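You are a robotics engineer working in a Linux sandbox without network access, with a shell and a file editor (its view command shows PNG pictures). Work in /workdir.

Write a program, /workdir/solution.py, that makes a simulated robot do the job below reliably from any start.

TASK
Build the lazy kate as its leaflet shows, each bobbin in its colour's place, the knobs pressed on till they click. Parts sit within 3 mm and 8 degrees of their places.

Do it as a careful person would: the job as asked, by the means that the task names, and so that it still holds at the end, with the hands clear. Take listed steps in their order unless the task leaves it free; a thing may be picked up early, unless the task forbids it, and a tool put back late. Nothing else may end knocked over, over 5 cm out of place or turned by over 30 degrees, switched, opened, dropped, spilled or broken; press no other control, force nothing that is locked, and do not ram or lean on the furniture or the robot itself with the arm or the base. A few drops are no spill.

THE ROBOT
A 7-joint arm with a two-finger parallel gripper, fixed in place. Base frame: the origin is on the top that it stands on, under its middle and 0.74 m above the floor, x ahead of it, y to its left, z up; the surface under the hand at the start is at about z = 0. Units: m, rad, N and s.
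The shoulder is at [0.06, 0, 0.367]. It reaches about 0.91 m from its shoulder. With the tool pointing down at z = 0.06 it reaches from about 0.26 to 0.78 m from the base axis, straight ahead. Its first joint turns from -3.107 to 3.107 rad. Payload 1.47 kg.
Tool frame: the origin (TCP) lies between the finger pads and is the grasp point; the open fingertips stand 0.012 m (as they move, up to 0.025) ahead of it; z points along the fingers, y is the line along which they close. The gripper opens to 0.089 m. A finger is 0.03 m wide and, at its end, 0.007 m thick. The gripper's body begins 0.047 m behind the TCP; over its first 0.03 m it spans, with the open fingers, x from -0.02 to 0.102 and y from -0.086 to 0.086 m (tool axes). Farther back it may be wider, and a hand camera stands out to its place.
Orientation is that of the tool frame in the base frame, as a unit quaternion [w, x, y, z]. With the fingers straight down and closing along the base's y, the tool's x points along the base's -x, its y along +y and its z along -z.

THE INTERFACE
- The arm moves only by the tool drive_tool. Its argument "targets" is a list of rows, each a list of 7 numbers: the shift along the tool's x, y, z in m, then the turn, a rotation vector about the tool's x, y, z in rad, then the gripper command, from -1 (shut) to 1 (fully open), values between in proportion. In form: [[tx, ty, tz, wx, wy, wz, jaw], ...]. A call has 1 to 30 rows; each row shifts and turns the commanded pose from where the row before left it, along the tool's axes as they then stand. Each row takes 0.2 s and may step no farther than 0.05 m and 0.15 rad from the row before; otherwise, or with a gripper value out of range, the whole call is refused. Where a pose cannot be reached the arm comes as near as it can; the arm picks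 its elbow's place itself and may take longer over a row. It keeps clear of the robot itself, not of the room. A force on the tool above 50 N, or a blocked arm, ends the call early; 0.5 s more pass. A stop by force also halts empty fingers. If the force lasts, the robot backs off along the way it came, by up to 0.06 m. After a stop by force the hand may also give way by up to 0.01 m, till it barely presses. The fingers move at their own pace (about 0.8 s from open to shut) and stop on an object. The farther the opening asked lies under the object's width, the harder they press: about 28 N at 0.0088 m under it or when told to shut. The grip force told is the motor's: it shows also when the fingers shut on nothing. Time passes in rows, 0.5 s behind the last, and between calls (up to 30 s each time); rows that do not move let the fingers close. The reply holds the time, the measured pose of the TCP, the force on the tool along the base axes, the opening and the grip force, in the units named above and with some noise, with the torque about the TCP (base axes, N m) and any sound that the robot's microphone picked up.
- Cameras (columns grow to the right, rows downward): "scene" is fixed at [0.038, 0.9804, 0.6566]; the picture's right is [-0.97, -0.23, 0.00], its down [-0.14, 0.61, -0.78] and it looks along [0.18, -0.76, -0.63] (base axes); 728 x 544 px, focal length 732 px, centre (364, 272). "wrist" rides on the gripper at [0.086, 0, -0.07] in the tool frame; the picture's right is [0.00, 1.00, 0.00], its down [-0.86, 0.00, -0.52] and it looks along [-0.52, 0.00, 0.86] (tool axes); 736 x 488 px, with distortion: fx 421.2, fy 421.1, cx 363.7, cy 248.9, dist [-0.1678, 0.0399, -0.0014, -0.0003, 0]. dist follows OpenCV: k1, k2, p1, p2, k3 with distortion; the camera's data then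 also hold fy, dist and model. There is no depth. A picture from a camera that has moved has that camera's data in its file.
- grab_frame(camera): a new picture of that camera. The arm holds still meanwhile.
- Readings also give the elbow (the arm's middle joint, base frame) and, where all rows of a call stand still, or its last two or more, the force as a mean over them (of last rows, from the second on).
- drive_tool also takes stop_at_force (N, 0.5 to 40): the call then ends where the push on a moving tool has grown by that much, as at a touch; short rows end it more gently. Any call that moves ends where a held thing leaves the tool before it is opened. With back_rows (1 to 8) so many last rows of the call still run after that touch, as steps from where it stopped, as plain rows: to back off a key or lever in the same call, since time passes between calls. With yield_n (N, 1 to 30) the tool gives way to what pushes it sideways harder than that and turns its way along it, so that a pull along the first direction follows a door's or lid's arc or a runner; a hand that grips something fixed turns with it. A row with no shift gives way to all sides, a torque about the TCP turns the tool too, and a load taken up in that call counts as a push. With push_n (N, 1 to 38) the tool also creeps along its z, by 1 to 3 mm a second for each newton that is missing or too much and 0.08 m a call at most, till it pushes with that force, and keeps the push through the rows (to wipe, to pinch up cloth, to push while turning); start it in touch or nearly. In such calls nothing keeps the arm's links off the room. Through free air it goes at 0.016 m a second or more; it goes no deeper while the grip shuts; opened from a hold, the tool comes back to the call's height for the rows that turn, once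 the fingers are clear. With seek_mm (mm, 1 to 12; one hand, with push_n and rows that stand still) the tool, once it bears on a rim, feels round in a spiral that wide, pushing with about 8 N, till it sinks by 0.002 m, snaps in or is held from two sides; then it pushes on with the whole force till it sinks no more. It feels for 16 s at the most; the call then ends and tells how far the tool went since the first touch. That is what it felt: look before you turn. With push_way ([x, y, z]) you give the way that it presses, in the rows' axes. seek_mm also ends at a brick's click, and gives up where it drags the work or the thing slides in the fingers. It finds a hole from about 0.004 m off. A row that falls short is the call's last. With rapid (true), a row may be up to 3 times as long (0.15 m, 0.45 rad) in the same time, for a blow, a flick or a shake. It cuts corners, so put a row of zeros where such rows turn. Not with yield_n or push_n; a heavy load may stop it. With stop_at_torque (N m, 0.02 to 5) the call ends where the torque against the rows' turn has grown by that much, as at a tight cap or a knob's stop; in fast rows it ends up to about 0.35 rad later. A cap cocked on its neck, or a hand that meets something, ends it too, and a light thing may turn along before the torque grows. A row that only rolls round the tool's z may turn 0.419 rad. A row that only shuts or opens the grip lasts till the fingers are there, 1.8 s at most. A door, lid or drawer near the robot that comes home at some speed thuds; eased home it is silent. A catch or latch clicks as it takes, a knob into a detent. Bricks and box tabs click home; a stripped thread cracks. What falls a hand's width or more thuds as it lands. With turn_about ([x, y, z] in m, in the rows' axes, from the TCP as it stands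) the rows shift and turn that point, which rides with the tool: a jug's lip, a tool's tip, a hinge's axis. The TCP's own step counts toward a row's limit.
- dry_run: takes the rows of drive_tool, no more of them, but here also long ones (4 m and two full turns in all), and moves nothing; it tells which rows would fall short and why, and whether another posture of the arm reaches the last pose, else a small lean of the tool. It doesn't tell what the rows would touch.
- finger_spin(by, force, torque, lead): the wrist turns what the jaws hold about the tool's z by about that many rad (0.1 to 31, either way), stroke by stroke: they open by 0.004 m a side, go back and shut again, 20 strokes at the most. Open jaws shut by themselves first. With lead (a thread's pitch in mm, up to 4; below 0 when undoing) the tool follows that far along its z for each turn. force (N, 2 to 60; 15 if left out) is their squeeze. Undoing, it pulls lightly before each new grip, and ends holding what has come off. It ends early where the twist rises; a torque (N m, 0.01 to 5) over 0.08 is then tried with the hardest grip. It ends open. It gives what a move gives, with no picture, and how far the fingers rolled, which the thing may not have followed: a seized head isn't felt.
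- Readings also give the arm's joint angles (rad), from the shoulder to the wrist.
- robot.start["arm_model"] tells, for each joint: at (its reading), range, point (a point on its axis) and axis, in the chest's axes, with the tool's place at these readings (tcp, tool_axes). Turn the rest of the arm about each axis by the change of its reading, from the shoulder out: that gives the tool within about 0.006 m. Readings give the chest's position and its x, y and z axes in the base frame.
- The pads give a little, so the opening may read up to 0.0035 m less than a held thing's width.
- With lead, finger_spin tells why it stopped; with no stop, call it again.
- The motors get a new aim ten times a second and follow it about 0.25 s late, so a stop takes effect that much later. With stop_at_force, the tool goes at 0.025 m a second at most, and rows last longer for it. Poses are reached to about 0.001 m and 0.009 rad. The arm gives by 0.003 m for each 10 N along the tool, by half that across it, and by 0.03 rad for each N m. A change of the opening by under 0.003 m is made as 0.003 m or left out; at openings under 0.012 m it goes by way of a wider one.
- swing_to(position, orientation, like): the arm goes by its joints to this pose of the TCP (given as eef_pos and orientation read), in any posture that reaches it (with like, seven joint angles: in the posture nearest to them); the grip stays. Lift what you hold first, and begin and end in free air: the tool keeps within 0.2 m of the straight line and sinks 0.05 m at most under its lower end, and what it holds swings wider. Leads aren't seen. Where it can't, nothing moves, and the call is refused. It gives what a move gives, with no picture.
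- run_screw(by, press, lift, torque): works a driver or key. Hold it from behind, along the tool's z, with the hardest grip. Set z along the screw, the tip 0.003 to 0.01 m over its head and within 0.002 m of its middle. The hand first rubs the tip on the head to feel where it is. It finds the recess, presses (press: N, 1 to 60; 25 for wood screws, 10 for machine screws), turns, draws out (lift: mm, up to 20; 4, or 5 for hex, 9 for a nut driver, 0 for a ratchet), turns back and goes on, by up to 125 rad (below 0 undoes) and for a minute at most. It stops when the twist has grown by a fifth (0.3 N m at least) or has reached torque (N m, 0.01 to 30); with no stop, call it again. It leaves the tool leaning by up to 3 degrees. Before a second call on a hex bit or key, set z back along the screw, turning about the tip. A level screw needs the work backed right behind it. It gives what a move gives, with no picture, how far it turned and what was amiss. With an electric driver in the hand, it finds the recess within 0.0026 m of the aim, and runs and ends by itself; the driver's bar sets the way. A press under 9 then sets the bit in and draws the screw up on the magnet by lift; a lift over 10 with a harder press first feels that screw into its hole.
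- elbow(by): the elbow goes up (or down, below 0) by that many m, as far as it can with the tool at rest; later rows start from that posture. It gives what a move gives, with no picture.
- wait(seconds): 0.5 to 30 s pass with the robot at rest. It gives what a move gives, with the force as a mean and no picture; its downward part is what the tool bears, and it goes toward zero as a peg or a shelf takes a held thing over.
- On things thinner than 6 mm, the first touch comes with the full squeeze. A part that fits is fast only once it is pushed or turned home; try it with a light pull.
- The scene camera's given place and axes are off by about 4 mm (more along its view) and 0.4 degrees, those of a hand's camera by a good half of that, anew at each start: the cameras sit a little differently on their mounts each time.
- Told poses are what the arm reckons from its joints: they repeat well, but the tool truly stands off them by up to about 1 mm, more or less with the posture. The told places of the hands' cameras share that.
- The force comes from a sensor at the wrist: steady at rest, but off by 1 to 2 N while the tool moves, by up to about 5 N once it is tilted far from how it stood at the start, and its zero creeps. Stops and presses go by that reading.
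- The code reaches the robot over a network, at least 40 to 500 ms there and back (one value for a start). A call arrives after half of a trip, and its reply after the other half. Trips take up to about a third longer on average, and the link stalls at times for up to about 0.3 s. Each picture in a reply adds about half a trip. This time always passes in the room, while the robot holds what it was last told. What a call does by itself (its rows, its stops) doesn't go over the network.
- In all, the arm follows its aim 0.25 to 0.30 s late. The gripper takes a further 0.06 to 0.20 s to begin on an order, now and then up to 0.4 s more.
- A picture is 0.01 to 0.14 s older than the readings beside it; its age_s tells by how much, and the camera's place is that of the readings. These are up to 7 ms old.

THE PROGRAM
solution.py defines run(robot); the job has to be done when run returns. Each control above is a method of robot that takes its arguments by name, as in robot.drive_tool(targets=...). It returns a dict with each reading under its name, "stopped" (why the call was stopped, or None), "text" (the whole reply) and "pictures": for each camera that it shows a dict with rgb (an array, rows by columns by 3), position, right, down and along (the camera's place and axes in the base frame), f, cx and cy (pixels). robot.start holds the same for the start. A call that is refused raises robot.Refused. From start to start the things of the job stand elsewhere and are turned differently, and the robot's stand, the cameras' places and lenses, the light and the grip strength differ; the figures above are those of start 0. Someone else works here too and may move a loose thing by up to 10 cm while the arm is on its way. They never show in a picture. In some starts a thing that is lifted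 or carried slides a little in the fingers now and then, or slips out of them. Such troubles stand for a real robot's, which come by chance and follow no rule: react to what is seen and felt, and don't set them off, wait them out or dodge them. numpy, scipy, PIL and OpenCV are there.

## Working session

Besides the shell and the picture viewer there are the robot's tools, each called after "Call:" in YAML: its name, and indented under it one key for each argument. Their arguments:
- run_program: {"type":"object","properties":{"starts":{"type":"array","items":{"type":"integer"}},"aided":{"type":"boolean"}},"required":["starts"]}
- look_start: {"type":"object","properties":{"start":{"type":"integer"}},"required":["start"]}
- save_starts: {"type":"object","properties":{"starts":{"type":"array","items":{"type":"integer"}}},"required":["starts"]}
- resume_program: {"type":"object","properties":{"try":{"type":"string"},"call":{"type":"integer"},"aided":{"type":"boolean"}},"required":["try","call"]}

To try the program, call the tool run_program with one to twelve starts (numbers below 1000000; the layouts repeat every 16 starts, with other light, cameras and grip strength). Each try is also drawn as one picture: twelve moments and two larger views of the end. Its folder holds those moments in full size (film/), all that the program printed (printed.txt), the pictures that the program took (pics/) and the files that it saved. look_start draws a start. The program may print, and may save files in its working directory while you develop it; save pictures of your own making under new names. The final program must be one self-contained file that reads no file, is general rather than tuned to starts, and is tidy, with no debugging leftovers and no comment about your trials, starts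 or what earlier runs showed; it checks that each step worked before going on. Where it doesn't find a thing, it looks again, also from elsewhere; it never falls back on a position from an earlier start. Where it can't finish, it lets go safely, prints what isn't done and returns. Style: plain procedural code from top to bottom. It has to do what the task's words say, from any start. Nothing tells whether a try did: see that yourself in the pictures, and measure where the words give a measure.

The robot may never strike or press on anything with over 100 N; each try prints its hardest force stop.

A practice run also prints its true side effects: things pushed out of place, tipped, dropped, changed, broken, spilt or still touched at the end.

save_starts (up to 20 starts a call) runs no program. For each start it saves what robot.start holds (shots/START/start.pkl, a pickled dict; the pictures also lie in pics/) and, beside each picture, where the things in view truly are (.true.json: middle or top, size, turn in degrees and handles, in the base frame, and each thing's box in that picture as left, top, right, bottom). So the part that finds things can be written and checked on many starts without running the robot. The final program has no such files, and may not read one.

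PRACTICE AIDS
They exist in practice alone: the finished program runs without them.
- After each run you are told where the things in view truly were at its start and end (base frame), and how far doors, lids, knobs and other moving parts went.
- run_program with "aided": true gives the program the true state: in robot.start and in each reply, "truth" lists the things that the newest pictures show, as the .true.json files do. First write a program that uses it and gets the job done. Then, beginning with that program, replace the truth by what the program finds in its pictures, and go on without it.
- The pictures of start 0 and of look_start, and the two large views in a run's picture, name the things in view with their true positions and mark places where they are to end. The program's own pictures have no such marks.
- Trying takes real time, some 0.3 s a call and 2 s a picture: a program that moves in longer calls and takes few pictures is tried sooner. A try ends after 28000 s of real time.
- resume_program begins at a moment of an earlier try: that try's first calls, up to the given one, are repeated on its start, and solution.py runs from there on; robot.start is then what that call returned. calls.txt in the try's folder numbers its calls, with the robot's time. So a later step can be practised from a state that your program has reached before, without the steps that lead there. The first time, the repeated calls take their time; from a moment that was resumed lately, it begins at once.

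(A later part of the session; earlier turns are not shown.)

```bash
cd /workdir && ls && wc -l src/*.py && cat dev/build.py && grep -n "log(" src/*.py | wc -l
```

```text
dev
pics
runs
shots
solution.py
src
start0
  287 src/a_model.py
  279 src/b_motion.py
  178 src/c_vision.py
  196 src/d_find.py
  142 src/d_stray.py
  146 src/e_plan.py
  226 src/f_handle.py
  186 src/g_job.py
 1640 total
import glob,sys
src=''.join(open(f).read() for f in sorted(glob.glob('/workdir/src/*.py')))
open('/workdir/dev/core.py','w').write(src)
extra=''.join(open(f'/workdir/dev/{n}.py').read() for n in sys.argv[1:])
open('/workdir/solution.py','w').write(src+extra)
17
```

```bash
cd /workdir && cat src/a_model.py src/b_motion.py
```

```text
"""Build the lazy kate: rods, brake discs, bobbins, knobs and yarn guide, in the leaflet's order.

Every thing is a dict with a kind and a pose (a 4 x 4 frame in the robot's base frame). A kind is a
list of drums and blocks, which serve both to find the thing by its outline in the hand camera's
pictures and to keep the hand clear of it. Units are m, rad and N.
"""
from contextlib import suppress
from functools import lru_cache
from itertools import combinations, permutations, product
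from types import SimpleNamespace

import cv2
import numpy as np
from numpy.linalg import inv, norm
from scipy.optimize import least_squares
from scipy.spatial.transform import Rotation

DEG = np.pi / 180
X, Y, Z = np.eye(3)

arm = SimpleNamespace()      # the robot, its last reading and what it was last told
world = SimpleNamespace()    # what is known about the things on the table


class Trouble(Exception):
    """A step that cannot be done."""


def first(entry):
    return entry[0]


# ---------------------------------------------------------------- frames

def turn(vector):
    return cv2.Rodrigues(np.asarray(vector, float))[0]


def turn_vector(axes):
    return Rotation.from_matrix(axes).as_rotvec()


def frame(origin=(0, 0, 0), axes=np.eye(3)):
    pose = np.eye(4)
    pose[:3, :3], pose[:3, 3] = axes, origin
    return pose


def standing(x, y, z, yaw=0.0):
    return frame([x, y, z], turn(Z * yaw))


def shifted(pose, shift):
    return frame(pose[:3, 3] + shift, pose[:3, :3])


def swivelled(pose, point, vector):
    return frame(point, turn(vector)) @ shifted(pose, -point)


def carry(pose, points):
    return np.asarray(points, float) @ pose[:3, :3].T + pose[:3, 3]


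def yaw_of(pose):
    return np.arctan2(pose[1, 0], pose[0, 0])


def wrapped(angle):
    return (angle + np.pi) % (2 * np.pi) - np.pi


# ---------------------------------------------------------------- shapes

def drum(radius, low, high, x=0.0, y=0.0, edges="top foot sides"):
    return dict(pose=frame([x, y, (low + high) / 2]), half=np.array([radius, radius, (high - low) / 2]),
                round=True, edges=edges)


def block(xs, ys, zs, edges="top foot sides"):
    spans = np.sort([xs, ys, zs], axis=1)
    return dict(pose=frame(spans.mean(1)), half=(spans[:, 1] - spans[:, 0]) / 2, round=False, edges=edges)


def both(half, middle=0.0):
    return middle - half, middle + half


def posed(solids, pose):
    return [dict(solid, pose=pose @ solid["pose"]) for solid in solids]


BASE_TOP = 0.034
HOLES = [(-0.095, 0.018), (0.0, 0.018), (0.095, 0.018)]     # left to right, seen from the socket's side
SOCKET = (0.0, -0.043)
TRAY_FLOOR, TRAY_RIM = 0.006, 0.016
TRAY_HALF = (0.115, 0.13)
SHEET_HALF, SHEET_LENGTH = 0.21, 0.297
SHEET = frame([0, 0, 0.006], turn(X * 60 * DEG))             # the leaflet's face, from its lower edge

TRAY = [block(both(TRAY_HALF[0]), both(TRAY_HALF[1]), both(0, TRAY_RIM), "top"),
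        block(both(0.110), both(0.125), both(0, TRAY_RIM), "top"), block(both(0.110), both(0.125), both(0, TRAY_FLOOR), "")]
TRAY += [block((side * 0.110, side * 0.115), both(0.13), (0, TRAY_RIM), "") for side in (-1, 1)]
TRAY += [block(both(0.115), (side * 0.125, side * 0.13), (0, TRAY_RIM), "") for side in (-1, 1)]

SHAPES = {
    "base": [block(both(0.15), both(0.065), (0, BASE_TOP), "top"),
             block(both(0.0085, SOCKET[0]), both(0.0085, SOCKET[1]), both(0, BASE_TOP), "top")]
            + [drum(0.0044, BASE_TOP, BASE_TOP, x, y, "top") for x, y in HOLES],
    "rod": [drum(0.004, 0, 0.022, edges="foot sides"), drum(0.009, 0.022, 0.03), drum(0.004, 0.03, 0.1415, edges="sides"),
            drum(0.003, 0.1415, 0.153, edges="sides"), drum(0.0022, 0.153, 0.154, edges="top")],
    "disc": [drum(0.022, 0, 0.008), drum(0.0045, 0, 0.008, edges="top foot")],
    "bobbin": [drum(0.029, 0, 0.007), drum(0.029, 0.093, 0.1), drum(0.0245, 0.007, 0.093, edges="top foot"),
               drum(0.0265, 0.022, 0.078, edges=""), drum(0.0047, 0, 0.1, edges="top foot")],
    "knob": [drum(0.012, 0, 0.0185, edges="foot sides"), drum(0.01, 0.0185, 0.0235, edges="top"),
             drum(0.003, 0, 0, edges="top")],
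    "guide": [block(both(0.008), both(0.008), (0, 0.096)),
              dict(drum(0.0105, -0.0001, 0.0001, edges="wire"), pose=frame([0, 0, 0.107], turn(X * np.pi / 2)))],
    "tray": TRAY,
    "rack": [block(both(0.09), both(0.016), (0, 0.026))],
    "holder": [block(both(0.018), both(0.018), (0, 0.024))],
    "leaflet": [dict(block(both(SHEET_HALF), both(SHEET_LENGTH / 2), both(0.001), "top"),
                     pose=SHEET @ frame([0, SHEET_LENGTH / 2, -0.001])),
                block(both(SHEET_HALF), (0, 0.195), (0, 0.004), ""),
                block(both(0.06), (0.1, 0.195), (0, 0.17), "")],
}
LEAFLET_BOBBINS = [(0.0276, 0.082), (0.0545, 0.081), (0.0768, 0.074)]     # on its face, in the finished kate
PARTS = {"bobbin": 3, "disc": 3, "knob": 3, "rod": 3, "guide": 1}
HOLDERS = {"rod": "rack", "guide": "holder"}
SLOTS = {"rack": [frame([x, 0, 0.004]) for x in (-0.07, 0, 0.07)], "holder": [frame([0, 0, 0.004])]}
SHAPES.update({"filled " + holder: SHAPES[holder] + [solid for slot in SLOTS[holder] for solid in posed(SHAPES[kind], slot)]
               for kind, holder in HOLDERS.items()})
SEAT_HEIGHT = {"rod": 0.012, "disc": 0.042, "bobbin": 0.05, "knob": 0.154, "guide": 0.014}
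HEIGHT = {"rod": 0.154, "disc": 0.008, "bobbin": 0.1, "knob": 0.025, "guide": 0.116}
SUPPORTS = {"tray": (TRAY_HALF, TRAY_FLOOR), "base": ((0.15, 0.065), BASE_TOP)}
WIRE = 0.0015         # the radius of the wire that the guide's ring is bent from
WIDTH = {"rod": 0.008, "disc": 0.044, "bobbin": 0.058, "knob": 0.024, "guide": 0.016}

# The robot's own stand, with the margin that it keeps from it: plate, pedestal, the arm's column and the post behind it.
SHOULDER, SHOULDER_HEIGHT, POST = np.array([0.06, 0.0]), 0.367, np.array([-0.1, 0.167])
PLATE = [block((-0.153, 0.138), (-0.133, 0.22), (0.063, 0.105)), drum(0.105, 0, 0.07)]
COLUMNS = [drum(0.068, 0.1, 0.43, *SHOULDER), drum(0.04, 0.1, 1.0, *POST)]

FULL_OPENING = 0.089
CAMERA_PLACE = np.array([0.086, 0.0, -0.07])
CAMERA_LOOK = np.array([-0.518, 0.0, 0.855])
HAND_BODY = [block((-0.022, 0.026), both(0.052), (-0.065, -0.046)), block(both(0.029), both(0.053), (-0.1, -0.065)),
             block(both(0.037), both(0.053), (-0.15, -0.1)), block((-0.058, -0.03), both(0.02), (-0.12, -0.08)),
             drum(0.046, -0.28, -0.15),
             dict(block(both(0.014), both(0.014), both(0.014)), pose=frame([0.0932, 0, -0.082], turn(Y * -31 * DEG))),
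             dict(block(both(0.028), both(0.005), both(0.005)), pose=frame([0.06, 0, -0.105], turn(Y * -31 * DEG)))]


def fingertip(opening):
    """How far the fingertips stand ahead of the TCP: they swing on 55 mm links."""
    return np.sqrt(0.055 ** 2 - (opening / 2 - 0.009) ** 2) - 0.0299


def fingers(opening):
    tip, solids = fingertip(opening), []
    for half_x, inner, outer, back, front in [(0.015, 0, 0.007, 0.039, 0), (0.008, 0, 0.014, 0.045, 0.01),
                                              (0.015, 0.003, 0.02, 0.054, 0.039), (0.01, 0.01, 0.036, 0.07, 0.05),
                                              (0.007, 0.02, 0.055 - 0.15 * opening, 0.105, 0.06)]:
        for side in (-1, 1):
            solids.append(block(both(half_x), (side * (opening / 2 + inner), side * (opening / 2 + outer)),
                                (tip - back, tip - front)))
    return solids


def solids_of(things):
    return [solid for thing in things for solid in posed(SHAPES[thing["kind"]], thing["pose"]) if solid["half"].min() > 0]


def add_thing(kind, pose):
    world.things.append(dict(kind=kind, pose=pose))
    return world.things[-1]


def all_of(kind):
    return [thing for thing in world.things if thing["kind"] == kind]


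def is_missing(kind):
    return len(all_of(kind)) < PARTS[kind]


def forget(thing):
    """Strike out a thing that is not where it was believed to be, keeping the place to search from."""
    world.things = [other for other in world.things if other is not thing]
    world.last_seen[thing["kind"]] = thing.get("dropped", thing["pose"])[:3, 3]


def surroundings(*without):
    """The solids of all that is known to stand on the table, but for the given things."""
    return PLATE + solids_of(thing for thing in world.things if not any(thing is other for other in without))


def ground(points):
    """The height of what a small thing would rest on at these places: the table, a tray or the base."""
    heights = np.zeros(len(points))
    for thing in world.things:
        if thing["kind"] in SUPPORTS:
            half, height = SUPPORTS[thing["kind"]]
            heights[np.all(np.abs(carry(inv(thing["pose"]), points)[:, :2]) < half, axis=1)] = height
    return heights


def skin(solids, spacing=0.007):
    """Points that cover the solids' surfaces."""
    points = []
    for solid in solids:
        half = solid["half"]
        grid = np.stack(np.meshgrid(*[np.linspace(-1, 1, int(2 * h / spacing) + 2) for h in half]), -1).reshape(-1, 3)
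        grid = grid[np.abs(grid).max(1) == 1]
        if solid["round"]:
            grid[:, :2] *= (np.abs(grid[:, :2]).max(1) / np.maximum(norm(grid[:, :2], axis=1), 1e-9))[:, None]
        points.append(carry(solid["pose"], grid * half))
    return np.vstack(points)


def distances(points, solid):
    """Signed distances of points from a solid."""
    local = np.abs((points - solid["pose"][:3, 3]) @ solid["pose"][:3, :3])
    if solid["round"]:
        local[:, 0], local[:, 1] = np.hypot(local[:, 0], local[:, 1]), 0
    beyond = local - solid["half"]
    return norm(np.maximum(beyond, 0), axis=1) + np.minimum(beyond.max(1), 0)


def clearance(points, solids, enough=0.04):
    """The least distance between the points and the solids, up to enough."""
    poses = np.array([solid["pose"] for solid in solids])
    middles = poses[:, :3, 3]
    extents = np.einsum("nij,nj->ni", np.abs(poses[:, :3, :3]), [solid["half"] for solid in solids]) + max(enough, 0)
    least = enough
    for i in np.flatnonzero(np.all((middles + extents > points.min(0)) & (middles - extents < points.max(0)), axis=1)):
        near = points[np.all(np.abs(points - middles[i]) < extents[i], axis=1)]
        least = distances(near, solids[i]).min(initial=least)
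    return least


def hidden(points, eye, solids):
    """Which points the solids hide from the eye."""
    covered = np.zeros(len(points), bool)
    for solid in solids:
        half, back = solid["half"] - 0.0002, inv(solid["pose"])
        if half.min() <= 0:
            continue
        start = carry(back, points)
        way = carry(back, eye) - start + 1e-12
        ends = np.array([(-half - start) / way, (half - start) / way])
        enter, leave = ends.min(0).max(1), ends.max(0).min(1)
        if solid["round"]:
            a, b = (way[:, :2] ** 2).sum(1), (way[:, :2] * start[:, :2]).sum(1)
            root = np.sqrt(np.maximum(b * b - a * ((start[:, :2] ** 2).sum(1) - half[0] ** 2), 0))
            enter, leave = np.maximum(enter, (-b - root) / a), np.minimum(leave, (root - b) / a)
        covered |= (enter < leave) & (leave > 0) & (enter < 1)
    return covered


def edge_points(solid, eye):
    """Points on a solid's edges and contours as seen from the eye, and the edges' directions there."""
    (hx, hy, hz), lines, points, ways = solid["half"], [], [np.zeros((0, 3))], [np.zeros((0, 3))]
    levels = [z for name, z in (("top", hz), ("foot", -hz)) if name in solid["edges"]]
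    if solid["round"]:
        angles = np.linspace(0, 2 * np.pi, int(np.clip(hx * 3000, 12, 48)), endpoint=False)
        outward = np.column_stack([np.cos(angles), np.sin(angles), 0 * angles])
        for z in levels:
            points.append(outward * hx + Z * z)
            ways.append(np.cross(Z, outward))
        x, y, _ = viewpoint = carry(inv(solid["pose"]), eye)
        if solid["edges"] == "wire":
            across = np.cross(np.cross(Z, outward), viewpoint) * np.sign(viewpoint[2])
            points.append(outward * (hx - WIRE) + WIRE * across / norm(across, axis=1)[:, None])
            ways.append(np.cross(Z, outward))
        spread = np.arccos(min(1, hx / max(np.hypot(x, y), 1e-9)))
        corners = [hx * np.array([np.cos(a), np.sin(a), 0]) for a in np.arctan2(y, x) + np.array([-spread, spread])]
    else:
        corners = [np.array([sx * hx, sy * hy, 0]) for sx, sy in ((1, 1), (-1, 1), (-1, -1), (1, -1))]
        lines = [(corners[i - 1] + Z * z, corners[i] + Z * z) for z in levels for i in range(4)]
    if "sides" in solid["edges"]:
        lines += [(corner - Z * hz, corner + Z * hz) for corner in corners]
    for start, end in lines:
        count = int(np.clip(norm(end - start) / 0.0025, 1, 24))
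        points.append(start + (np.arange(count)[:, None] + 1) / (count + 1) * (end - start))
        ways.append(np.tile((end - start) / norm(end - start), (count, 1)))
    return carry(solid["pose"], np.vstack(points)), np.vstack(ways) @ solid["pose"][:3, :3].T


# ---------------------------------------------------------------- the arm

WRIST_BACK, WRIST_ASIDE = 0.247, 0.076       # where the wrist's middle lies, from the TCP and the tool's axis
UPPER_ARM, FOREARM, FOREARM_RADIUS = 0.298, 0.351, 0.085
HIGH = 0.32                                  # a tool this high clears all that stands on the table


def hand_axes(heading, tilt=0.0):
    """Fingers down, the camera looking along the heading; tilt swings the fingers towards the heading."""
    return turn(Z * heading) @ turn(-Y * tilt) @ np.diag([-1.0, 1.0, -1.0])


def azimuth_of(point):
    return np.arctan2(point[1] - SHOULDER[1], point[0] - SHOULDER[0])


def to_polar(pose):
    """Azimuth, radius, height, twist and lean of the tool. At twist 0 the camera is on the far side."""
    azimuth = azimuth_of(pose[:3, 3])
    x, y, z, w = Rotation.from_matrix(hand_axes(azimuth + np.pi).T @ pose[:3, :3]).as_quat()
    twist = wrapped(2 * np.arctan2(z, w))
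    lean = turn_vector((hand_axes(azimuth + np.pi) @ turn(Z * twist)).T @ pose[:3, :3])
    return np.array([azimuth, norm(pose[:2, 3] - SHOULDER), pose[2, 3], twist, lean[0], lean[1]])


def from_polar(polar):
    azimuth, radius, height, twist, lean_x, lean_y = polar
    origin = [*(SHOULDER + radius * np.array([np.cos(azimuth), np.sin(azimuth)])), height]
    return frame(origin, hand_axes(azimuth + np.pi) @ turn(Z * twist) @ turn([lean_x, lean_y, 0]))


def arm_line(pose):
    """Where the wrist's middle and the elbow are with the tool in this pose and the elbow up."""
    shoulder = np.r_[SHOULDER, SHOULDER_HEIGHT]
    wrist = carry(pose, -Z * WRIST_BACK) - shoulder
    aside = wrist - pose[:3, 2] * (wrist @ pose[:3, 2])
    wrist -= WRIST_ASIDE * aside / norm(aside)
    span, outward = norm(wrist), wrist * [1, 1, 0] / norm(wrist[:2])
    bend = np.arccos(np.clip((UPPER_ARM ** 2 + span ** 2 - FOREARM ** 2) / (2 * UPPER_ARM * span), -1, 1))
    slope = np.arccos(wrist[2] / span) - bend
    return shoulder + wrist, shoulder + UPPER_ARM * (outward * np.sin(slope) + Z * np.cos(slope))


def reach_for(pose):
    """With the tool in this pose: how far the wrist is from the shoulder, and the elbow from the post."""
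    wrist, elbow = arm_line(pose)
    return norm(wrist - [*SHOULDER, SHOULDER_HEIGHT]), norm(elbow[:2] - POST)


def is_forearm_free(pose, solids):
    return clearance(np.linspace(*arm_line(pose), 12), solids, FOREARM_RADIUS) >= FOREARM_RADIUS


def strain(pose):
    """How near the arm is to being folded, stretched, wound up or at the post in this pose; infinite beyond that."""
    (span, room), twist = reach_for(pose), to_polar(pose)[3]
    shortest, longest, most_twist = (0.132, 0.637, 157) if arm.held else (0.134, 0.635, 155)
    if not shortest < span < longest or abs(twist) > most_twist * DEG:
        return np.inf
    sideways = pose[:3, 2] @ turn(Z * azimuth_of(pose[:3, 3])) @ Y
    return norm([max(0.16 - span, span - 0.6, 0) / 0.016, max(0.14 - room, 0) / 0.025, twist / 1.8,
                 sideways / (3 * span - 0.2)]) ** 2


def tool_at(joints):
    """The tool's pose at these joint angles."""
    pose = arm.model["tool"]
    for axis, point, change in reversed(list(zip(arm.model["axis"], arm.model["point"], joints - arm.model["at"]))):
        axes = turn(axis * change)
        pose = frame(point - axes @ point, axes) @ pose
    return pose


def posture_for(pose):
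    """The joint angles for a pose, with upper arm and forearm rolled as little as may be; None if there are none."""
    def misfit(joints):
        error = inv(pose) @ tool_at(joints)
        return np.r_[error[:3, 3], 0.3 * turn_vector(error[:3, :3]), 0.002 * joints[[2, 4]]]

    azimuth, _, _, twist, _, _ = to_polar(pose)
    low, high = arm.model["range"].T
    found = least_squares(misfit, np.clip([azimuth, -0.2, 0, 2.3, 0, 1, twist], low, high), bounds=(low, high), max_nfev=40)
    return found.x if norm(found.fun[:6]) < 0.001 else None


def note(reading):
    """Take over what a call has told."""
    w, x, y, z = reading["orientation"]
    arm.pose = frame(reading["eef_pos"], Rotation.from_quat([x, y, z, w]).as_matrix())
    arm.force = np.array(reading.get("mean force", reading["force"]), float)
    arm.opening, arm.joints = reading["gripper_width"], np.array(reading["joint angles"])
    arm.reading = reading
    arm.clicked |= any(word in str(reading.get("heard")) for word in ("snap", "click"))


def rows_along(path, pace):
    """Rows of drive_tool that lead from the commanded pose through the poses, pace being the longest step."""
    rows, poses, start = [], [], arm.aim
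    for goal in path:
        shift, spin = goal[:3, 3] - start[:3, 3], turn_vector(start[:3, :3].T @ goal[:3, :3])
        count = int(max(norm(shift) / pace, norm(spin) / 0.12) + 0.999) or 1
        for _ in range(count):
            rows.append([*map(float, start[:3, :3].T @ shift / count), *map(float, spin / count), arm.jaw])
            start = frame(start[:3, 3] + shift / count, start[:3, :3] @ turn(spin / count))
            poses.append(start)
    return rows, poses


def drive(path, pace=0.04, rest=0, touch=None, **options):
    """Move through the poses and stand still for rest rows. Tells whether it got there without a touch of that force."""
    options = dict(options, stop_at_force=touch) if touch else options
    rows, poses = rows_along(list(path) + list(path[-1:]) * rest, pace)
    for done in range(0, len(rows), 30):
        start = arm.aim
        note(arm.robot.drive_tool(targets=rows[done:done + 30], **options))
        arm.aim = poses[done:done + 30][-1]
        stopped, lagging = arm.reading["stopped"], norm(arm.pose[:3, 3] - arm.aim[:3, 3]) > 0.003
        short = lagging and "out of reach" in arm.reading["text"]
        if stopped or short:
            way = arm.aim[:3, 3] - start[:3, 3]
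            way /= max(norm(way), 1e-9)
            arm.aim = shifted(start, way * (way @ (arm.pose[:3, 3] - start[:3, 3])))
        take_up_slack(0.003 if stopped else 0.0015)
        check_grip()
        if short or (stopped and not touch):
            world.barred.append(path[-1])
            raise Trouble("the arm did not get to where it was sent")
        if touch and (stopped or lagging):
            return False
    return True


def check_grip():
    """Notice when the part has left the fingers."""
    if arm.held and (arm.opening < WIDTH[arm.held["kind"]] * 0.75 - 0.003 or "left the tool" in arm.reading["text"]):
        part, arm.held = arm.held, None
        part["dropped"] = arm.pose @ arm.hold
        raise Trouble(f"a {part['kind']} slipped out of the fingers")


def take_up_slack(slack):
    """Where the tool rests far from the pose that is believed to be commanded, believe the tool."""
    if norm(arm.pose[:3, 3] - arm.aim[:3, 3]) > slack:
        arm.aim = frame(arm.pose[:3, 3], arm.aim[:3, :3])
    if norm(turn_vector(arm.pose[:3, :3].T @ arm.aim[:3, :3])) > 0.015:
        arm.aim = frame(arm.aim[:3, 3], arm.pose[:3, :3])


def order_jaws(opening):
    """Let the fingers go to this opening with the next move."""
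    arm.jaw = float(np.clip(2 * opening / FULL_OPENING - 1, -1, 1))


def set_jaws(opening):
    order_jaws(opening)
    drive([arm.aim], rest=2)


def settle(goal, point=np.zeros(3)):
    """Go straight to a nearby pose, and make up for what a point that rides with the tool then stands off."""
    drive([goal], 0.01, rest=1)
    error = carry(goal, point) - carry(arm.pose, point)
    log("  settle", error * 1000, (goal - arm.pose)[:3, 3] * 1000)
    if 0.0003 < norm(error[:2]) and norm(error) < 0.004:
        drive([shifted(arm.aim, error)], rest=1)
        log("  settled", (carry(goal, point) - carry(arm.pose, point)) * 1000)


@lru_cache(maxsize=32)
def hand_skin(opening):
    return np.vstack([skin(fingers(opening)), skin(HAND_BODY, 0.009)])


@lru_cache(maxsize=32)
def pads_skin(width, gap):
    """Points on the fingertips while they close over the gap."""
    return np.vstack([skin(fingers(opening)[:2], 0.004) for opening in (width, width + gap)])


def load_skin(opening):
    """Points on the hand and on what it holds, in the tool's frame."""
    load = [skin(posed(SHAPES[arm.held["kind"]], arm.hold))] if arm.held else []
    return np.vstack([hand_skin(opening)] + load)


def is_free(pose, points, solids, margin):
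    there = carry(pose, points)
    return there[:, 2].min() > TRAY_FLOOR + margin and clearance(there, solids, margin) >= margin and is_forearm_free(pose, solids)


def route(goal, points, solids):
    """Stations of the lowest arch round the robot's column on which the hand's points pass clear of the solids."""
    start, end = to_polar(arm.aim), to_polar(goal)
    way = np.abs(end - start)
    count = int(max(np.hypot(way[0] * max(start[1], end[1]), way[1]) / 0.025, way[3:].max() / 0.11)) + 1
    stations = start + np.linspace(0, 1, count + 1)[:, None] * (end - start)
    for last_pass in (False, False, True):
        for station in stations:
            while station[2] < 0.45 and not is_free(from_polar(station), points, solids, 0.022):
                station[2] += 0.01
        heights = stations[:, 2].copy()
        for i, j in combinations(range(count + 1), 2):
            stations[i:j + 1, 2] = np.maximum(stations[i:j + 1, 2], np.linspace(heights[i], heights[j], j - i + 1))
        for station in stations[1:-1] if not last_pass else ():
            while np.less(reach_for(from_polar(station)), (0.155, 0.12)).any() and station[1] < 0.5:
                station[1] += 0.005
            while reach_for(from_polar(station))[0] > 0.62 and station[1] > 0.3:
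                station[1] -= 0.005
    return [from_polar(station) for station in stations]


def is_swing_free(joints, points, solids):
    """Whether the hand stays high, or else clear and near the straight line, while all joints go to these angles."""
    steps = int(np.abs(joints - arm.joints).max() / 0.05) + 3
    poses = [tool_at(angles) for angles in np.linspace(arm.joints, joints, steps)]
    places = np.array([pose[:3, 3] for pose in poses])
    lower_end = places[[0, -1], 2].min()
    return lower_end > HIGH + 0.1 or (norm(places - np.linspace(places[0], places[-1], steps), axis=1).max() < 0.15
                                      and places[:, 2].min() > lower_end - 0.035
                                      and all(is_free(pose, points, solids, 0.012) for pose in poses[1:-1]))


def swing(goal, points, solids):
    """Go by the joints to a pose in free air, if the way is free and the robot will. Tells whether it went."""
    joints = posture_for(goal)
    if joints is None or not is_swing_free(joints, points, solids):
        return False
    x, y, z, w = Rotation.from_matrix(goal[:3, :3]).as_quat().tolist()
    try:
        note(arm.robot.swing_to(position=goal[:3, 3].tolist(), orientation=[w, x, y, z], like=joints.tolist()))
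    except arm.robot.Refused:
        log("refused", joints, arm.joints)
        return False
    if np.abs(arm.joints - joints).max() > 0.35:
        log("other posture", joints, arm.joints)
    arm.aim = goal
    take_up_slack(0.0015)
    check_grip()
    if arm.reading["stopped"]:
        raise Trouble("the arm was stopped on its way")
    return True


def travel(goal):
    """Go to a pose in free air, feeling the way down if it is tight. Long legs are swung, which keeps the elbow up."""
    opening = arm.opening if arm.held else (arm.jaw + 1) / 2 * FULL_OPENING
    points, solids = load_skin(max(arm.opening, opening)), surroundings(arm.held)
    stations, last = route(goal, points, solids), posture_for(goal)
    if stations[0][2, 3] > arm.aim[2, 3] + 0.005 or abs(opening - arm.opening) > 0.01:
        drive(stations[:1], rest=1)
    stations = stations[1:]
    while stations and last is not None and np.abs(last - arm.joints)[:6].max() > 0.45:
        count = len(stations)
        while count and not swing(stations[count - 1], points, solids):
            count = count * 2 // 3
        if not count:
            drive(stations[:3])
        stations = stations[count or 3:]
    if is_free(goal, points, solids, 0.012):
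        if stations or norm(arm.aim - goal) > 0.001:
            drive(stations + [goal], 0.03, rest=1)
    else:
        drive(stations)
        if not drive([goal], 0.005, rest=1, touch=8):
            raise Trouble("the hand met something on its way")


def rise_clear():
    """Bring the hand high above the table. Where the arm cannot go straight up, it edges towards its middle reach."""
    for _ in range(6):
        azimuth, radius = to_polar(arm.aim)[:2]
        with suppress(Trouble):
            drive([shifted(arm.aim, Z * np.clip(HIGH - arm.aim[2, 3], 0, 0.05))], 0.01)
            return travel(from_polar([azimuth, 0.4, 0.38, 0, 0, 0]))
        with suppress(Trouble):
            drive([shifted(arm.aim, turn(Z * azimuth) @ X * np.clip(0.4 - radius, -0.012, 0.012))], 0.004)
    raise Trouble("the hand could not be brought clear")
```

```bash
cd /workdir && cat src/c_vision.py src/d_find.py
```

```text
# ---------------------------------------------------------------- pictures

def make_shot(picture, pose, opening):
    """A picture of the hand camera with all that is needed to measure in it."""
    u, _, vt = np.linalg.svd(np.array([picture["right"], picture["down"], picture["along"]], float).T)
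    told = frame(picture["position"], u @ vt)
    arm.camera_places.append(inv(pose) @ told)
    places = np.array(arm.camera_places)
    on_tool = frame(np.median(places[:, :3, 3], axis=0), Rotation.from_matrix(places[:, :3, :3]).mean().as_matrix())
    image = cv2.GaussianBlur(picture["rgb"].astype(np.float32), (0, 0), 0.6)
    shot = dict(image=image, told=told, tool=told @ inv(on_tool), dist=np.array(picture["dist"], float),
                focus=np.array([picture["f"], picture["fy"]]), centre=np.array([picture["cx"], picture["cy"]]))
    shot["load"] = solids_of([dict(arm.held, pose=shot["tool"] @ arm.hold)]) if arm.held else []
    shot["clear"] = np.ones(image.shape[:2], np.uint8)
    for solid in posed(fingers(opening), shot["tool"]):
        corners = project(shot, skin([solid], 0.02))
        cv2.fillConvexPoly(shot["clear"], cv2.convexHull(corners.astype(np.int32)), 0)
    shot["clear"] = cv2.erode(shot["clear"], np.ones((5, 5), np.uint8), borderValue=0)
    shot["edges"] = edge_field(image) * shot["clear"]
    return shot


def snap():
    picture = arm.robot.grab_frame(camera="wrist")["pictures"]["wrist"]
    return make_shot(picture, arm.pose, arm.opening)


def edge_field(image):
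    """Per pixel a complex number: its angle twice that of the edge's normal, its size near 1 on a clear edge."""
    logs = np.log(image + 25)
    slope = cv2.Sobel(logs, cv2.CV_32F, 1, 0) + 1j * cv2.Sobel(logs, cv2.CV_32F, 0, 1)
    square, power = (slope ** 2).sum(2), (np.abs(slope) ** 2).sum(2)
    real, imag, power = (cv2.GaussianBlur(part.astype(np.float32), (0, 0), 0.8) for part in (square.real, square.imag, power))
    return (real + 1j * imag) / (power + 0.06)


def camera_of(shot, mount=None):
    """The camera's true frame: the told one, corrected by how the camera sits on its mount."""
    mount = arm.mount if mount is None else mount
    return shot["told"] @ frame(mount[:3], turn(mount[3:]))


def project(shot, points, mount=None):
    local = carry(inv(camera_of(shot, mount)), points)
    depth = np.maximum(local[..., 2], 1e-3)
    x, y = np.clip(local[..., 0] / depth, -1.6, 1.6), np.clip(local[..., 1] / depth, -1.6, 1.6)
    k1, k2, p1, p2, k3 = shot["dist"]
    r2 = x * x + y * y
    gain = 1 + r2 * (k1 + r2 * (k2 + r2 * k3))
    bent = np.stack([x * gain + 2 * p1 * x * y + p2 * (r2 + 2 * x * x),
                     y * gain + 2 * p2 * x * y + p1 * (r2 + 2 * y * y)], -1)
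    return bent * shot["focus"] + shot["centre"]


def nearest(layer, pixels):
    """A layer's values at the pixels; beyond the picture, those of its border."""
    columns = np.clip((pixels[..., 0] + 0.5).astype(int), 0, layer.shape[1] - 1)
    rows = np.clip((pixels[..., 1] + 0.5).astype(int), 0, layer.shape[0] - 1)
    return layer[rows, columns]


def sample(image, pixels):
    pixels = pixels.astype(np.float32)
    return cv2.remap(image, pixels[..., 0], pixels[..., 1], cv2.INTER_CUBIC, borderMode=cv2.BORDER_REPLICATE)


def outline(kind, pose, shot, others=()):
    """The points of a thing's outline that face the camera, fewer on edges seen end on, and their normals in the picture."""
    solids, eye = posed(SHAPES[kind], pose), camera_of(shot)[:3, 3]
    points, ways = (np.vstack(parts) for parts in zip(*[edge_points(solid, eye) for solid in solids]))
    breadth = np.minimum(2 * norm(np.cross(ways, points - eye), axis=1) / norm(points - eye, axis=1), 1)
    shown = (np.diff(np.floor(np.cumsum(breadth)), prepend=0) > 0) & ~hidden(points, eye, solids + list(others) + shot["load"])
    points, ways = points[shown], ways[shown]
    along = project(shot, points + 1e-4 * ways) - project(shot, points)
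    return points, along[:, ::-1] * [-1, 1] / np.maximum(norm(along, axis=1), 1e-9)[:, None]


def find_edges(shot, pixels, normals, reach):
    """Where the strongest step of colour lies along each normal, and how strong it is."""
    steps = np.arange(-reach - 1, reach + 1.01, 0.5)
    line = pixels[:, None] + steps[:, None] * normals[:, None]
    across = (normals[:, ::-1] * [-1, 1])[:, None]
    profile = sum(sample(shot["image"], line + offset * across) for offset in (-0.8, 0, 0.8)) / 3
    slope, steps = norm(profile[:, 2:] - profile[:, :-2], axis=2), steps[1:-1]
    rows = np.arange(len(pixels))
    best = np.argmax((slope * np.exp(-0.5 * (steps / reach) ** 2))[:, 1:-1], axis=1) + 1
    before, peak, after = slope[rows, best - 1], slope[rows, best], slope[rows, best + 1]
    offset = steps[best] + 0.25 * np.clip((before - after) / np.minimum(before - 2 * peak + after, -1e-6), -1, 1)
    return pixels + offset[:, None] * normals, peak * (peak >= np.maximum(before, after))


def fit(kind, pose, shots, play, about=None, others=(), reaches=(5, 3, 2, 2), mount_play=(0,) * 6):
    """Refine a pose till the thing's outline lies on the pictures' edges.

    play gives how far it may be off along and round the axes of the frame about (0: not at all), and
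    mount_play the same for the camera on its mount, which is then corrected too.
    """
    about = pose if about is None else about
    play = np.r_[play, mount_play].astype(float)
    free, first_mount = np.flatnonzero(play), arm.mount

    def unpack(values):
        change = np.zeros(12)
        change[free] = values * play[free]
        return about @ frame(change[:3], turn(change[3:6])) @ inv(about) @ pose, first_mount + change[6:]

    def misfit(values, seen, softness):
        moved, mount = unpack(values)
        errors = [values]
        for shot, local, edges, normals, weights in seen:
            off = ((project(shot, carry(moved, local), mount) - edges) * normals).sum(1) / softness
            errors.append(weights * softness * np.sign(off) * np.sqrt(np.log1p(off ** 2)))
        return np.concatenate(errors)

    values = np.zeros(len(free))
    for reach in reaches:
        moved, arm.mount = unpack(values)
        seen = []
        for shot in shots:
            points, normals = outline(kind, moved, shot, others)
            shown = nearest(shot["clear"], project(shot, points)) > 0
            if shown.any():
                edges, strength = find_edges(shot, project(shot, points[shown]), normals[shown], reach)
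                seen.append((shot, carry(inv(moved), points[shown]), edges, normals[shown], np.clip((strength - 3) / 15, 0, 1)))
        values = least_squares(misfit, values, args=(seen, reach / 4), diff_step=None, max_nfev=15).x
    moved, arm.mount = unpack(values)
    return moved


def match(kind, pose, shots, shifts=np.zeros((1, 3)), others=()):
    """For each shift of the pose: how well the thing's outline agrees with the pictures' edges, up to 1."""
    total, count, wanted = np.zeros(len(shifts)), np.zeros(len(shifts)), 0
    for shot in shots:
        points, normals = outline(kind, pose, shot, others)
        pixels = project(shot, points + shifts[:, None])
        total += (nearest(shot["edges"], pixels) * (normals[:, 0] - 1j * normals[:, 1]) ** 2).real.sum(1)
        count += nearest(shot["clear"], pixels).sum(1)
        wanted = max(wanted, len(points))
    return total / np.maximum(count, max(0.6 * wanted, 20))


def level_grid(reach, step):
    ticks = np.arange(-int(reach / step), int(reach / step) + 1) * step
    return np.array([[x, y, 0.0] for x in ticks for y in ticks])


def scan_flat(kind, height, shots, yaws, count):
    """The best places, anywhere on the table, of a large thing's flat outline at a known height."""
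    cell, corner, size = 0.002, np.array([-0.25, -0.7]), (800, 640)
    rows, columns = np.indices(size)
    ground = np.dstack([corner[0] + cell * columns, corner[1] + cell * rows, np.full(size, height)])
    field, seen = np.zeros(size, complex), np.zeros(size)
    for shot in shots:
        pixels = project(shot, ground)
        clear = cv2.erode(nearest(shot["clear"], pixels), np.ones((5, 5), np.uint8))
        field += edge_field(np.maximum(sample(shot["image"], pixels), 0)) * clear
        seen += clear
    field /= np.maximum(seen, 1)
    best, best_yaw, half = np.full(size, -1.0), np.zeros(size), 90
    for yaw in yaws:
        pattern = np.zeros((2 * half + 1, 2 * half + 1), complex)
        solids = [solid for solid in posed(SHAPES[kind], standing(0, 0, 0, yaw)) if solid["edges"]]
        for solid in solids:
            points, ways = edge_points(solid, Z)
            at = np.rint(points[:, :2] / cell).astype(int) + half
            np.add.at(pattern, (at[:, 1], at[:, 0]), -(ways[:, 0] + 1j * ways[:, 1]) ** 2 / len(points) / len(solids))
        score = sum(cv2.filter2D(part(field).astype(np.float32), -1, part(pattern).astype(np.float32),
                                 borderType=cv2.BORDER_CONSTANT) for part in (np.real, np.imag))
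        best_yaw[score > best] = yaw
        best = np.maximum(best, score)
    found = []
    for _ in range(count):
        row, column = np.unravel_index(best.argmax(), size)
        found.append((best[row, column], standing(*ground[row, column, :2], 0, best_yaw[row, column])))
        best[np.hypot(rows - row, columns - column) * cell < 0.1] = -1
    return found


# ---------------------------------------------------------------- looking

SIGHT = turn(Y * 6 * DEG) @ CAMERA_LOOK      # a ray that passes well clear of the fingers
FAR, MIDDLING, NEAR = 0.44, 0.33, 0.2        # distances from which things are found and measured
FLAT_PLAY = (0.01, 0.01, 0, 0, 0, 0.1)
MOUNT_PLAY = (0.004, 0.004, 0.004, 0.006, 0.006, 0.006)
GOOD_MATCH = {"base": 0.6, "tray": 0.68, "leaflet": 0.8, "bobbin": 0.5, "disc": 0.6, "knob": 0.6, "rod": 0.42,
              "guide": 0.4, "filled rack": 0.36, "filled holder": 0.36}


def look_at(point, distance, twist=0, tilt=0, lowest=0.0):
    """Take a picture of a point from the place nearest to the wanted one that is free and within reach."""
    points, solids = load_skin(arm.opening), surroundings(arm.held)
    changes = product(range(-120, 121, 20), range(-50, 51, 10), (0, 0.04, 0.08, 0.14, 0.2))
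    for more_twist, more_tilt, farther in sorted(changes, key=lambda c: abs(c[0]) / 2 + abs(c[1]) + 400 * c[2]):
        axes = hand_axes(azimuth_of(point) + np.pi - (twist + more_twist) * DEG, (tilt + more_tilt) * DEG)
        eye = point - axes @ SIGHT * (distance + farther)
        pose = frame(eye - axes @ CAMERA_PLACE, axes)
        if (pose[2, 3] > lowest and to_polar(pose)[1] > 0.2 and strain(pose) < 1.8 and is_free(pose, points, solids, 0.025)
                and clearance(carry(pose, points), COLUMNS) > 0.025 and not hidden(point[None], eye, PLATE + COLUMNS)[0]):
            with suppress(Trouble):
                travel(pose)
            break
    return snap()


def look_round(point, distance, twists, tilt=0, lowest=0.0):
    """Pictures of a point from several sides, the nearest side first."""
    twists = twists if to_polar(arm.aim)[3] < 0 else twists[::-1]
    return [look_at(point, distance, twist, tilt, lowest) for twist in twists]


def sweep(radius, azimuths):
    """Pictures of the table from high above, on an arc round the robot."""
    shots = []
    for azimuth in np.array(azimuths) * DEG:
        place = SHOULDER + radius * np.array([np.cos(azimuth), np.sin(azimuth)])
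        with suppress(Trouble):
            travel(frame([*place, 0.45], hand_axes(azimuth + np.pi, -15 * DEG)))
        shots.append(snap())
    return shots


def search(kind, poses, shots, centre, reach, step, count):
    """The best places within reach of the centre for a thing in one of the poses, resting on what is there."""
    tile, found = 21 * step, []
    screens = solids_of(all_of("leaflet")) + PLATE + COLUMNS
    for corner in level_grid(reach + tile / 2, tile):
        places = level_grid(tile / 2, step) + corner + [centre[0], centre[1], 0]
        places[:, 2] = ground(places)
        places = places[~np.all([hidden(places + Z * 0.01, camera_of(shot)[:3, 3], screens) for shot in shots], axis=0)]
        for pose in poses if len(places) and norm(corner) < reach + tile / 2 else ():
            scores = match(kind, shifted(pose, places.mean(0)), shots, places - places.mean(0))
            for _ in range(2):
                best = scores.argmax()
                found.append((scores[best], shifted(pose, places[best]), places[best]))
                scores[norm(places - places[best], axis=1) < 0.015] = -1
    kept = []
    for _, pose, place in sorted(found, key=lambda entry: -entry[0]):
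        if len(kept) < count and all(norm(place - other) > max(0.012, HEIGHT.get(kind, 0) / 4) for _, other in kept):
            kept.append((pose, place))
    return [pose for pose, _ in kept]


def best_fit(kind, poses, shots, reaches=(10, 6, 3, 2)):
    """Of some rough places of a large thing the one that fits best, refined; None if none fits well."""
    poses = [fit(kind, pose, shots, FLAT_PLAY, reaches=reaches) for pose in poses]
    scores = [match(kind, pose, shots)[0] for pose in poses]
    return poses[np.argmax(scores)] if max(scores, default=0) > GOOD_MATCH[kind] else None


def middle_of(thing):
    return carry(thing["pose"], Z * HEIGHT[thing["kind"]] / 2)


def is_taken(kind, pose):
    """Whether a part in this pose would be inside the table, a known thing or the robot."""
    axis = carry(pose, np.linspace(0.2, 0.8, 7)[:, None] * Z * HEIGHT[kind])
    return np.any(axis[:, 2] < ground(axis)) or clearance(axis, surroundings() + COLUMNS) < 0.001


def colour_at(points, shots, solids=()):
    """The middle colour of those points that the pictures show; None if they show too few."""
    colours = [np.zeros((0, 3))]
    for shot in shots:
        pixels = project(shot, points)
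        shown = (nearest(shot["clear"], pixels) > 0) & ~hidden(points, camera_of(shot)[:3, 3], solids)
        colours.append(nearest(shot["image"], pixels[shown]))
    colours = np.vstack(colours)
    return np.median(colours, axis=0) if len(colours) >= 12 else None


def hue_of(colour):
    return colour / colour.sum()


def yarn_colour(pose, shots):
    angles, heights = np.meshgrid(np.linspace(0, 2 * np.pi, 24, endpoint=False), np.linspace(0.025, 0.07, 6))
    points = np.column_stack([0.027 * np.cos(angles.ravel()), 0.027 * np.sin(angles.ravel()), heights.ravel()])
    return colour_at(carry(pose, points), shots, posed(SHAPES["bobbin"], pose) + solids_of(all_of("bobbin")))


# ---------------------------------------------------------------- the survey

def find_base():
    """Find the base from high above, and learn from it how the camera sits on its mount."""
    for radius, azimuths in ((0.42, (55, 20, -15, -50)), (0.55, (-75, -45, -15, 15, 45, 75)), (0.39, (100, 60, 0, -60, -100))):
        shots = sweep(radius, azimuths)
        score, pose = scan_flat("base", BASE_TOP, shots, np.arange(0, 360, 3) * DEG, 1)[0]
        if score > 0.33:
            world.base_shots = look_round(carry(pose, Z * BASE_TOP), FAR, (-80, 0, 80), -10, HIGH)
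            poses = [fit("base", pose @ standing(0, 0, 0, yaw), world.base_shots, FLAT_PLAY, reaches=(10, 6, 3))
                     for yaw in (0, np.pi)]
            pose = max(poses, key=lambda pose: match("base", pose, world.base_shots)[0])
            pose = fit("base", pose, world.base_shots + shots, FLAT_PLAY, reaches=(8, 5, 3, 2), mount_play=MOUNT_PLAY)
            if match("base", pose, world.base_shots)[0] > GOOD_MATCH["base"]:
                world.base, world.overview = add_thing("base", pose), shots
                return
            arm.mount = np.zeros(6)
    raise Trouble("the base was not found")


def read_leaflet():
    """Find the leaflet and read the bobbins' colours, left to right, in its picture of the finished kate."""
    base = world.base["pose"]
    centre, shots = carry(base, [0, 0.19, 0.05]), list(world.base_shots)
    for reach, spread, twist in ((0.1, 24, 0), (0.2, 45, 40), (0.45, 90, -40)):
        shots.append(look_at(centre, FAR, twist, -45, HIGH))
        poses = [standing(0, 0, 0, yaw_of(base) + angle * DEG) for angle in range(-spread, spread + 1, 3)]
        views = shots + world.overview * (twist != 0)
        pose = best_fit("leaflet", search("leaflet", poses, views, centre, reach, 0.005, 3), views)
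        if pose is not None:
            colours = [colour_at(carry(pose @ SHEET, level_grid(0.003, 0.001) + [x, y, 0]), views)
                       for x, y in LEAFLET_BOBBINS]
            if all(colour is not None for colour in colours):
                add_thing("leaflet", pose)
                return colours
            centre = carry(pose @ SHEET, [*LEAFLET_BOBBINS[1], 0])
    raise Trouble("the leaflet was not found")


def find_tray(side):
    """Find the tray beside one end of the base, and give it with pictures of it from several sides."""
    shots = []
    for x, y in ((0.32, 0), (0.45, 0.1), (0.4, -0.15)):
        shots += look_round(carry(world.base["pose"], [side * x, y, 0]), FAR, (-40, 40), -20, HIGH)
        poses = [pose for _, pose in scan_flat("tray", TRAY_RIM, shots, np.arange(0, 180, 3) * DEG, 3)
                 if all(norm(pose[:3, 3] - tray["pose"][:3, 3]) > 0.2 for tray in all_of("tray"))]
        pose = best_fit("tray", poses, shots, (6, 4, 2))
        if pose is not None:
            return add_thing("tray", pose), shots + look_round(carry(pose, Z * 0.04), MIDDLING, (-70, 0, 70), 0, 0.22)
    raise Trouble("a tray was not found")


def find_holders(tray, shots):
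    """Add the rack with the rods or the holder with the guide, if it stands in this tray."""
    poses = [standing(0, 0, 0, yaw_of(tray["pose"]) + yaw) for yaw in (0, np.pi / 2)]
    for kind, holder in HOLDERS.items():
        if not all_of(kind):
            whole = "filled " + holder
            pose = best_fit(whole, search(whole, poses, shots, tray["pose"][:3, 3], 0.13, 0.002, 3), shots, (3, 2))
            if pose is not None:
                add_thing(holder, pose)
                for slot in SLOTS[holder]:
                    add_thing(kind, pose @ slot)


def add_part(kind, pose, shots):
    colour = yarn_colour(pose, shots) if kind == "bobbin" else 0
    if colour is not None:
        add_thing(kind, pose)["colour"] = colour


def find_parts(kind, shots, centre):
    """Add the parts of a kind that are still wanted and that the pictures show standing round the centre."""
    found = []
    for pose in search(kind, [np.eye(4)], shots, centre, 0.25, 0.002, 8) if is_missing(kind) else ():
        if not is_taken(kind, pose):
            pose = fit(kind, pose, shots, (0.003, 0.003, 0, 0, 0, 0), reaches=(3, 2))
            found.append((match(kind, pose, shots, others=solids_of(all_of("bobbin")))[0], pose))
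    log("candidates", kind, [f"{score:.2f}" for score, _ in found])
    for score, pose in sorted(found, key=lambda entry: -entry[0]):
        if score > GOOD_MATCH[kind] and is_missing(kind) and not is_taken(kind, pose):
            add_part(kind, pose, shots)


def calibrate():
    """Learn more exactly, from close views of the base, how the camera sits on its mount."""
    top = carry(world.base["pose"], [0, 0, BASE_TOP])
    shots = look_round(top, NEAR, (-110, -55, 0, 55, 110)) + [look_at(top, NEAR, 20, -25)]
    world.base["pose"] = fit("base", world.base["pose"], shots + world.base_shots + world.overview, FLAT_PLAY,
                             reaches=(8, 5, 3, 2, 2), mount_play=MOUNT_PLAY)
    if match("base", world.base["pose"], shots)[0] < GOOD_MATCH["base"]:
        raise Trouble("the base is not where it was")
```

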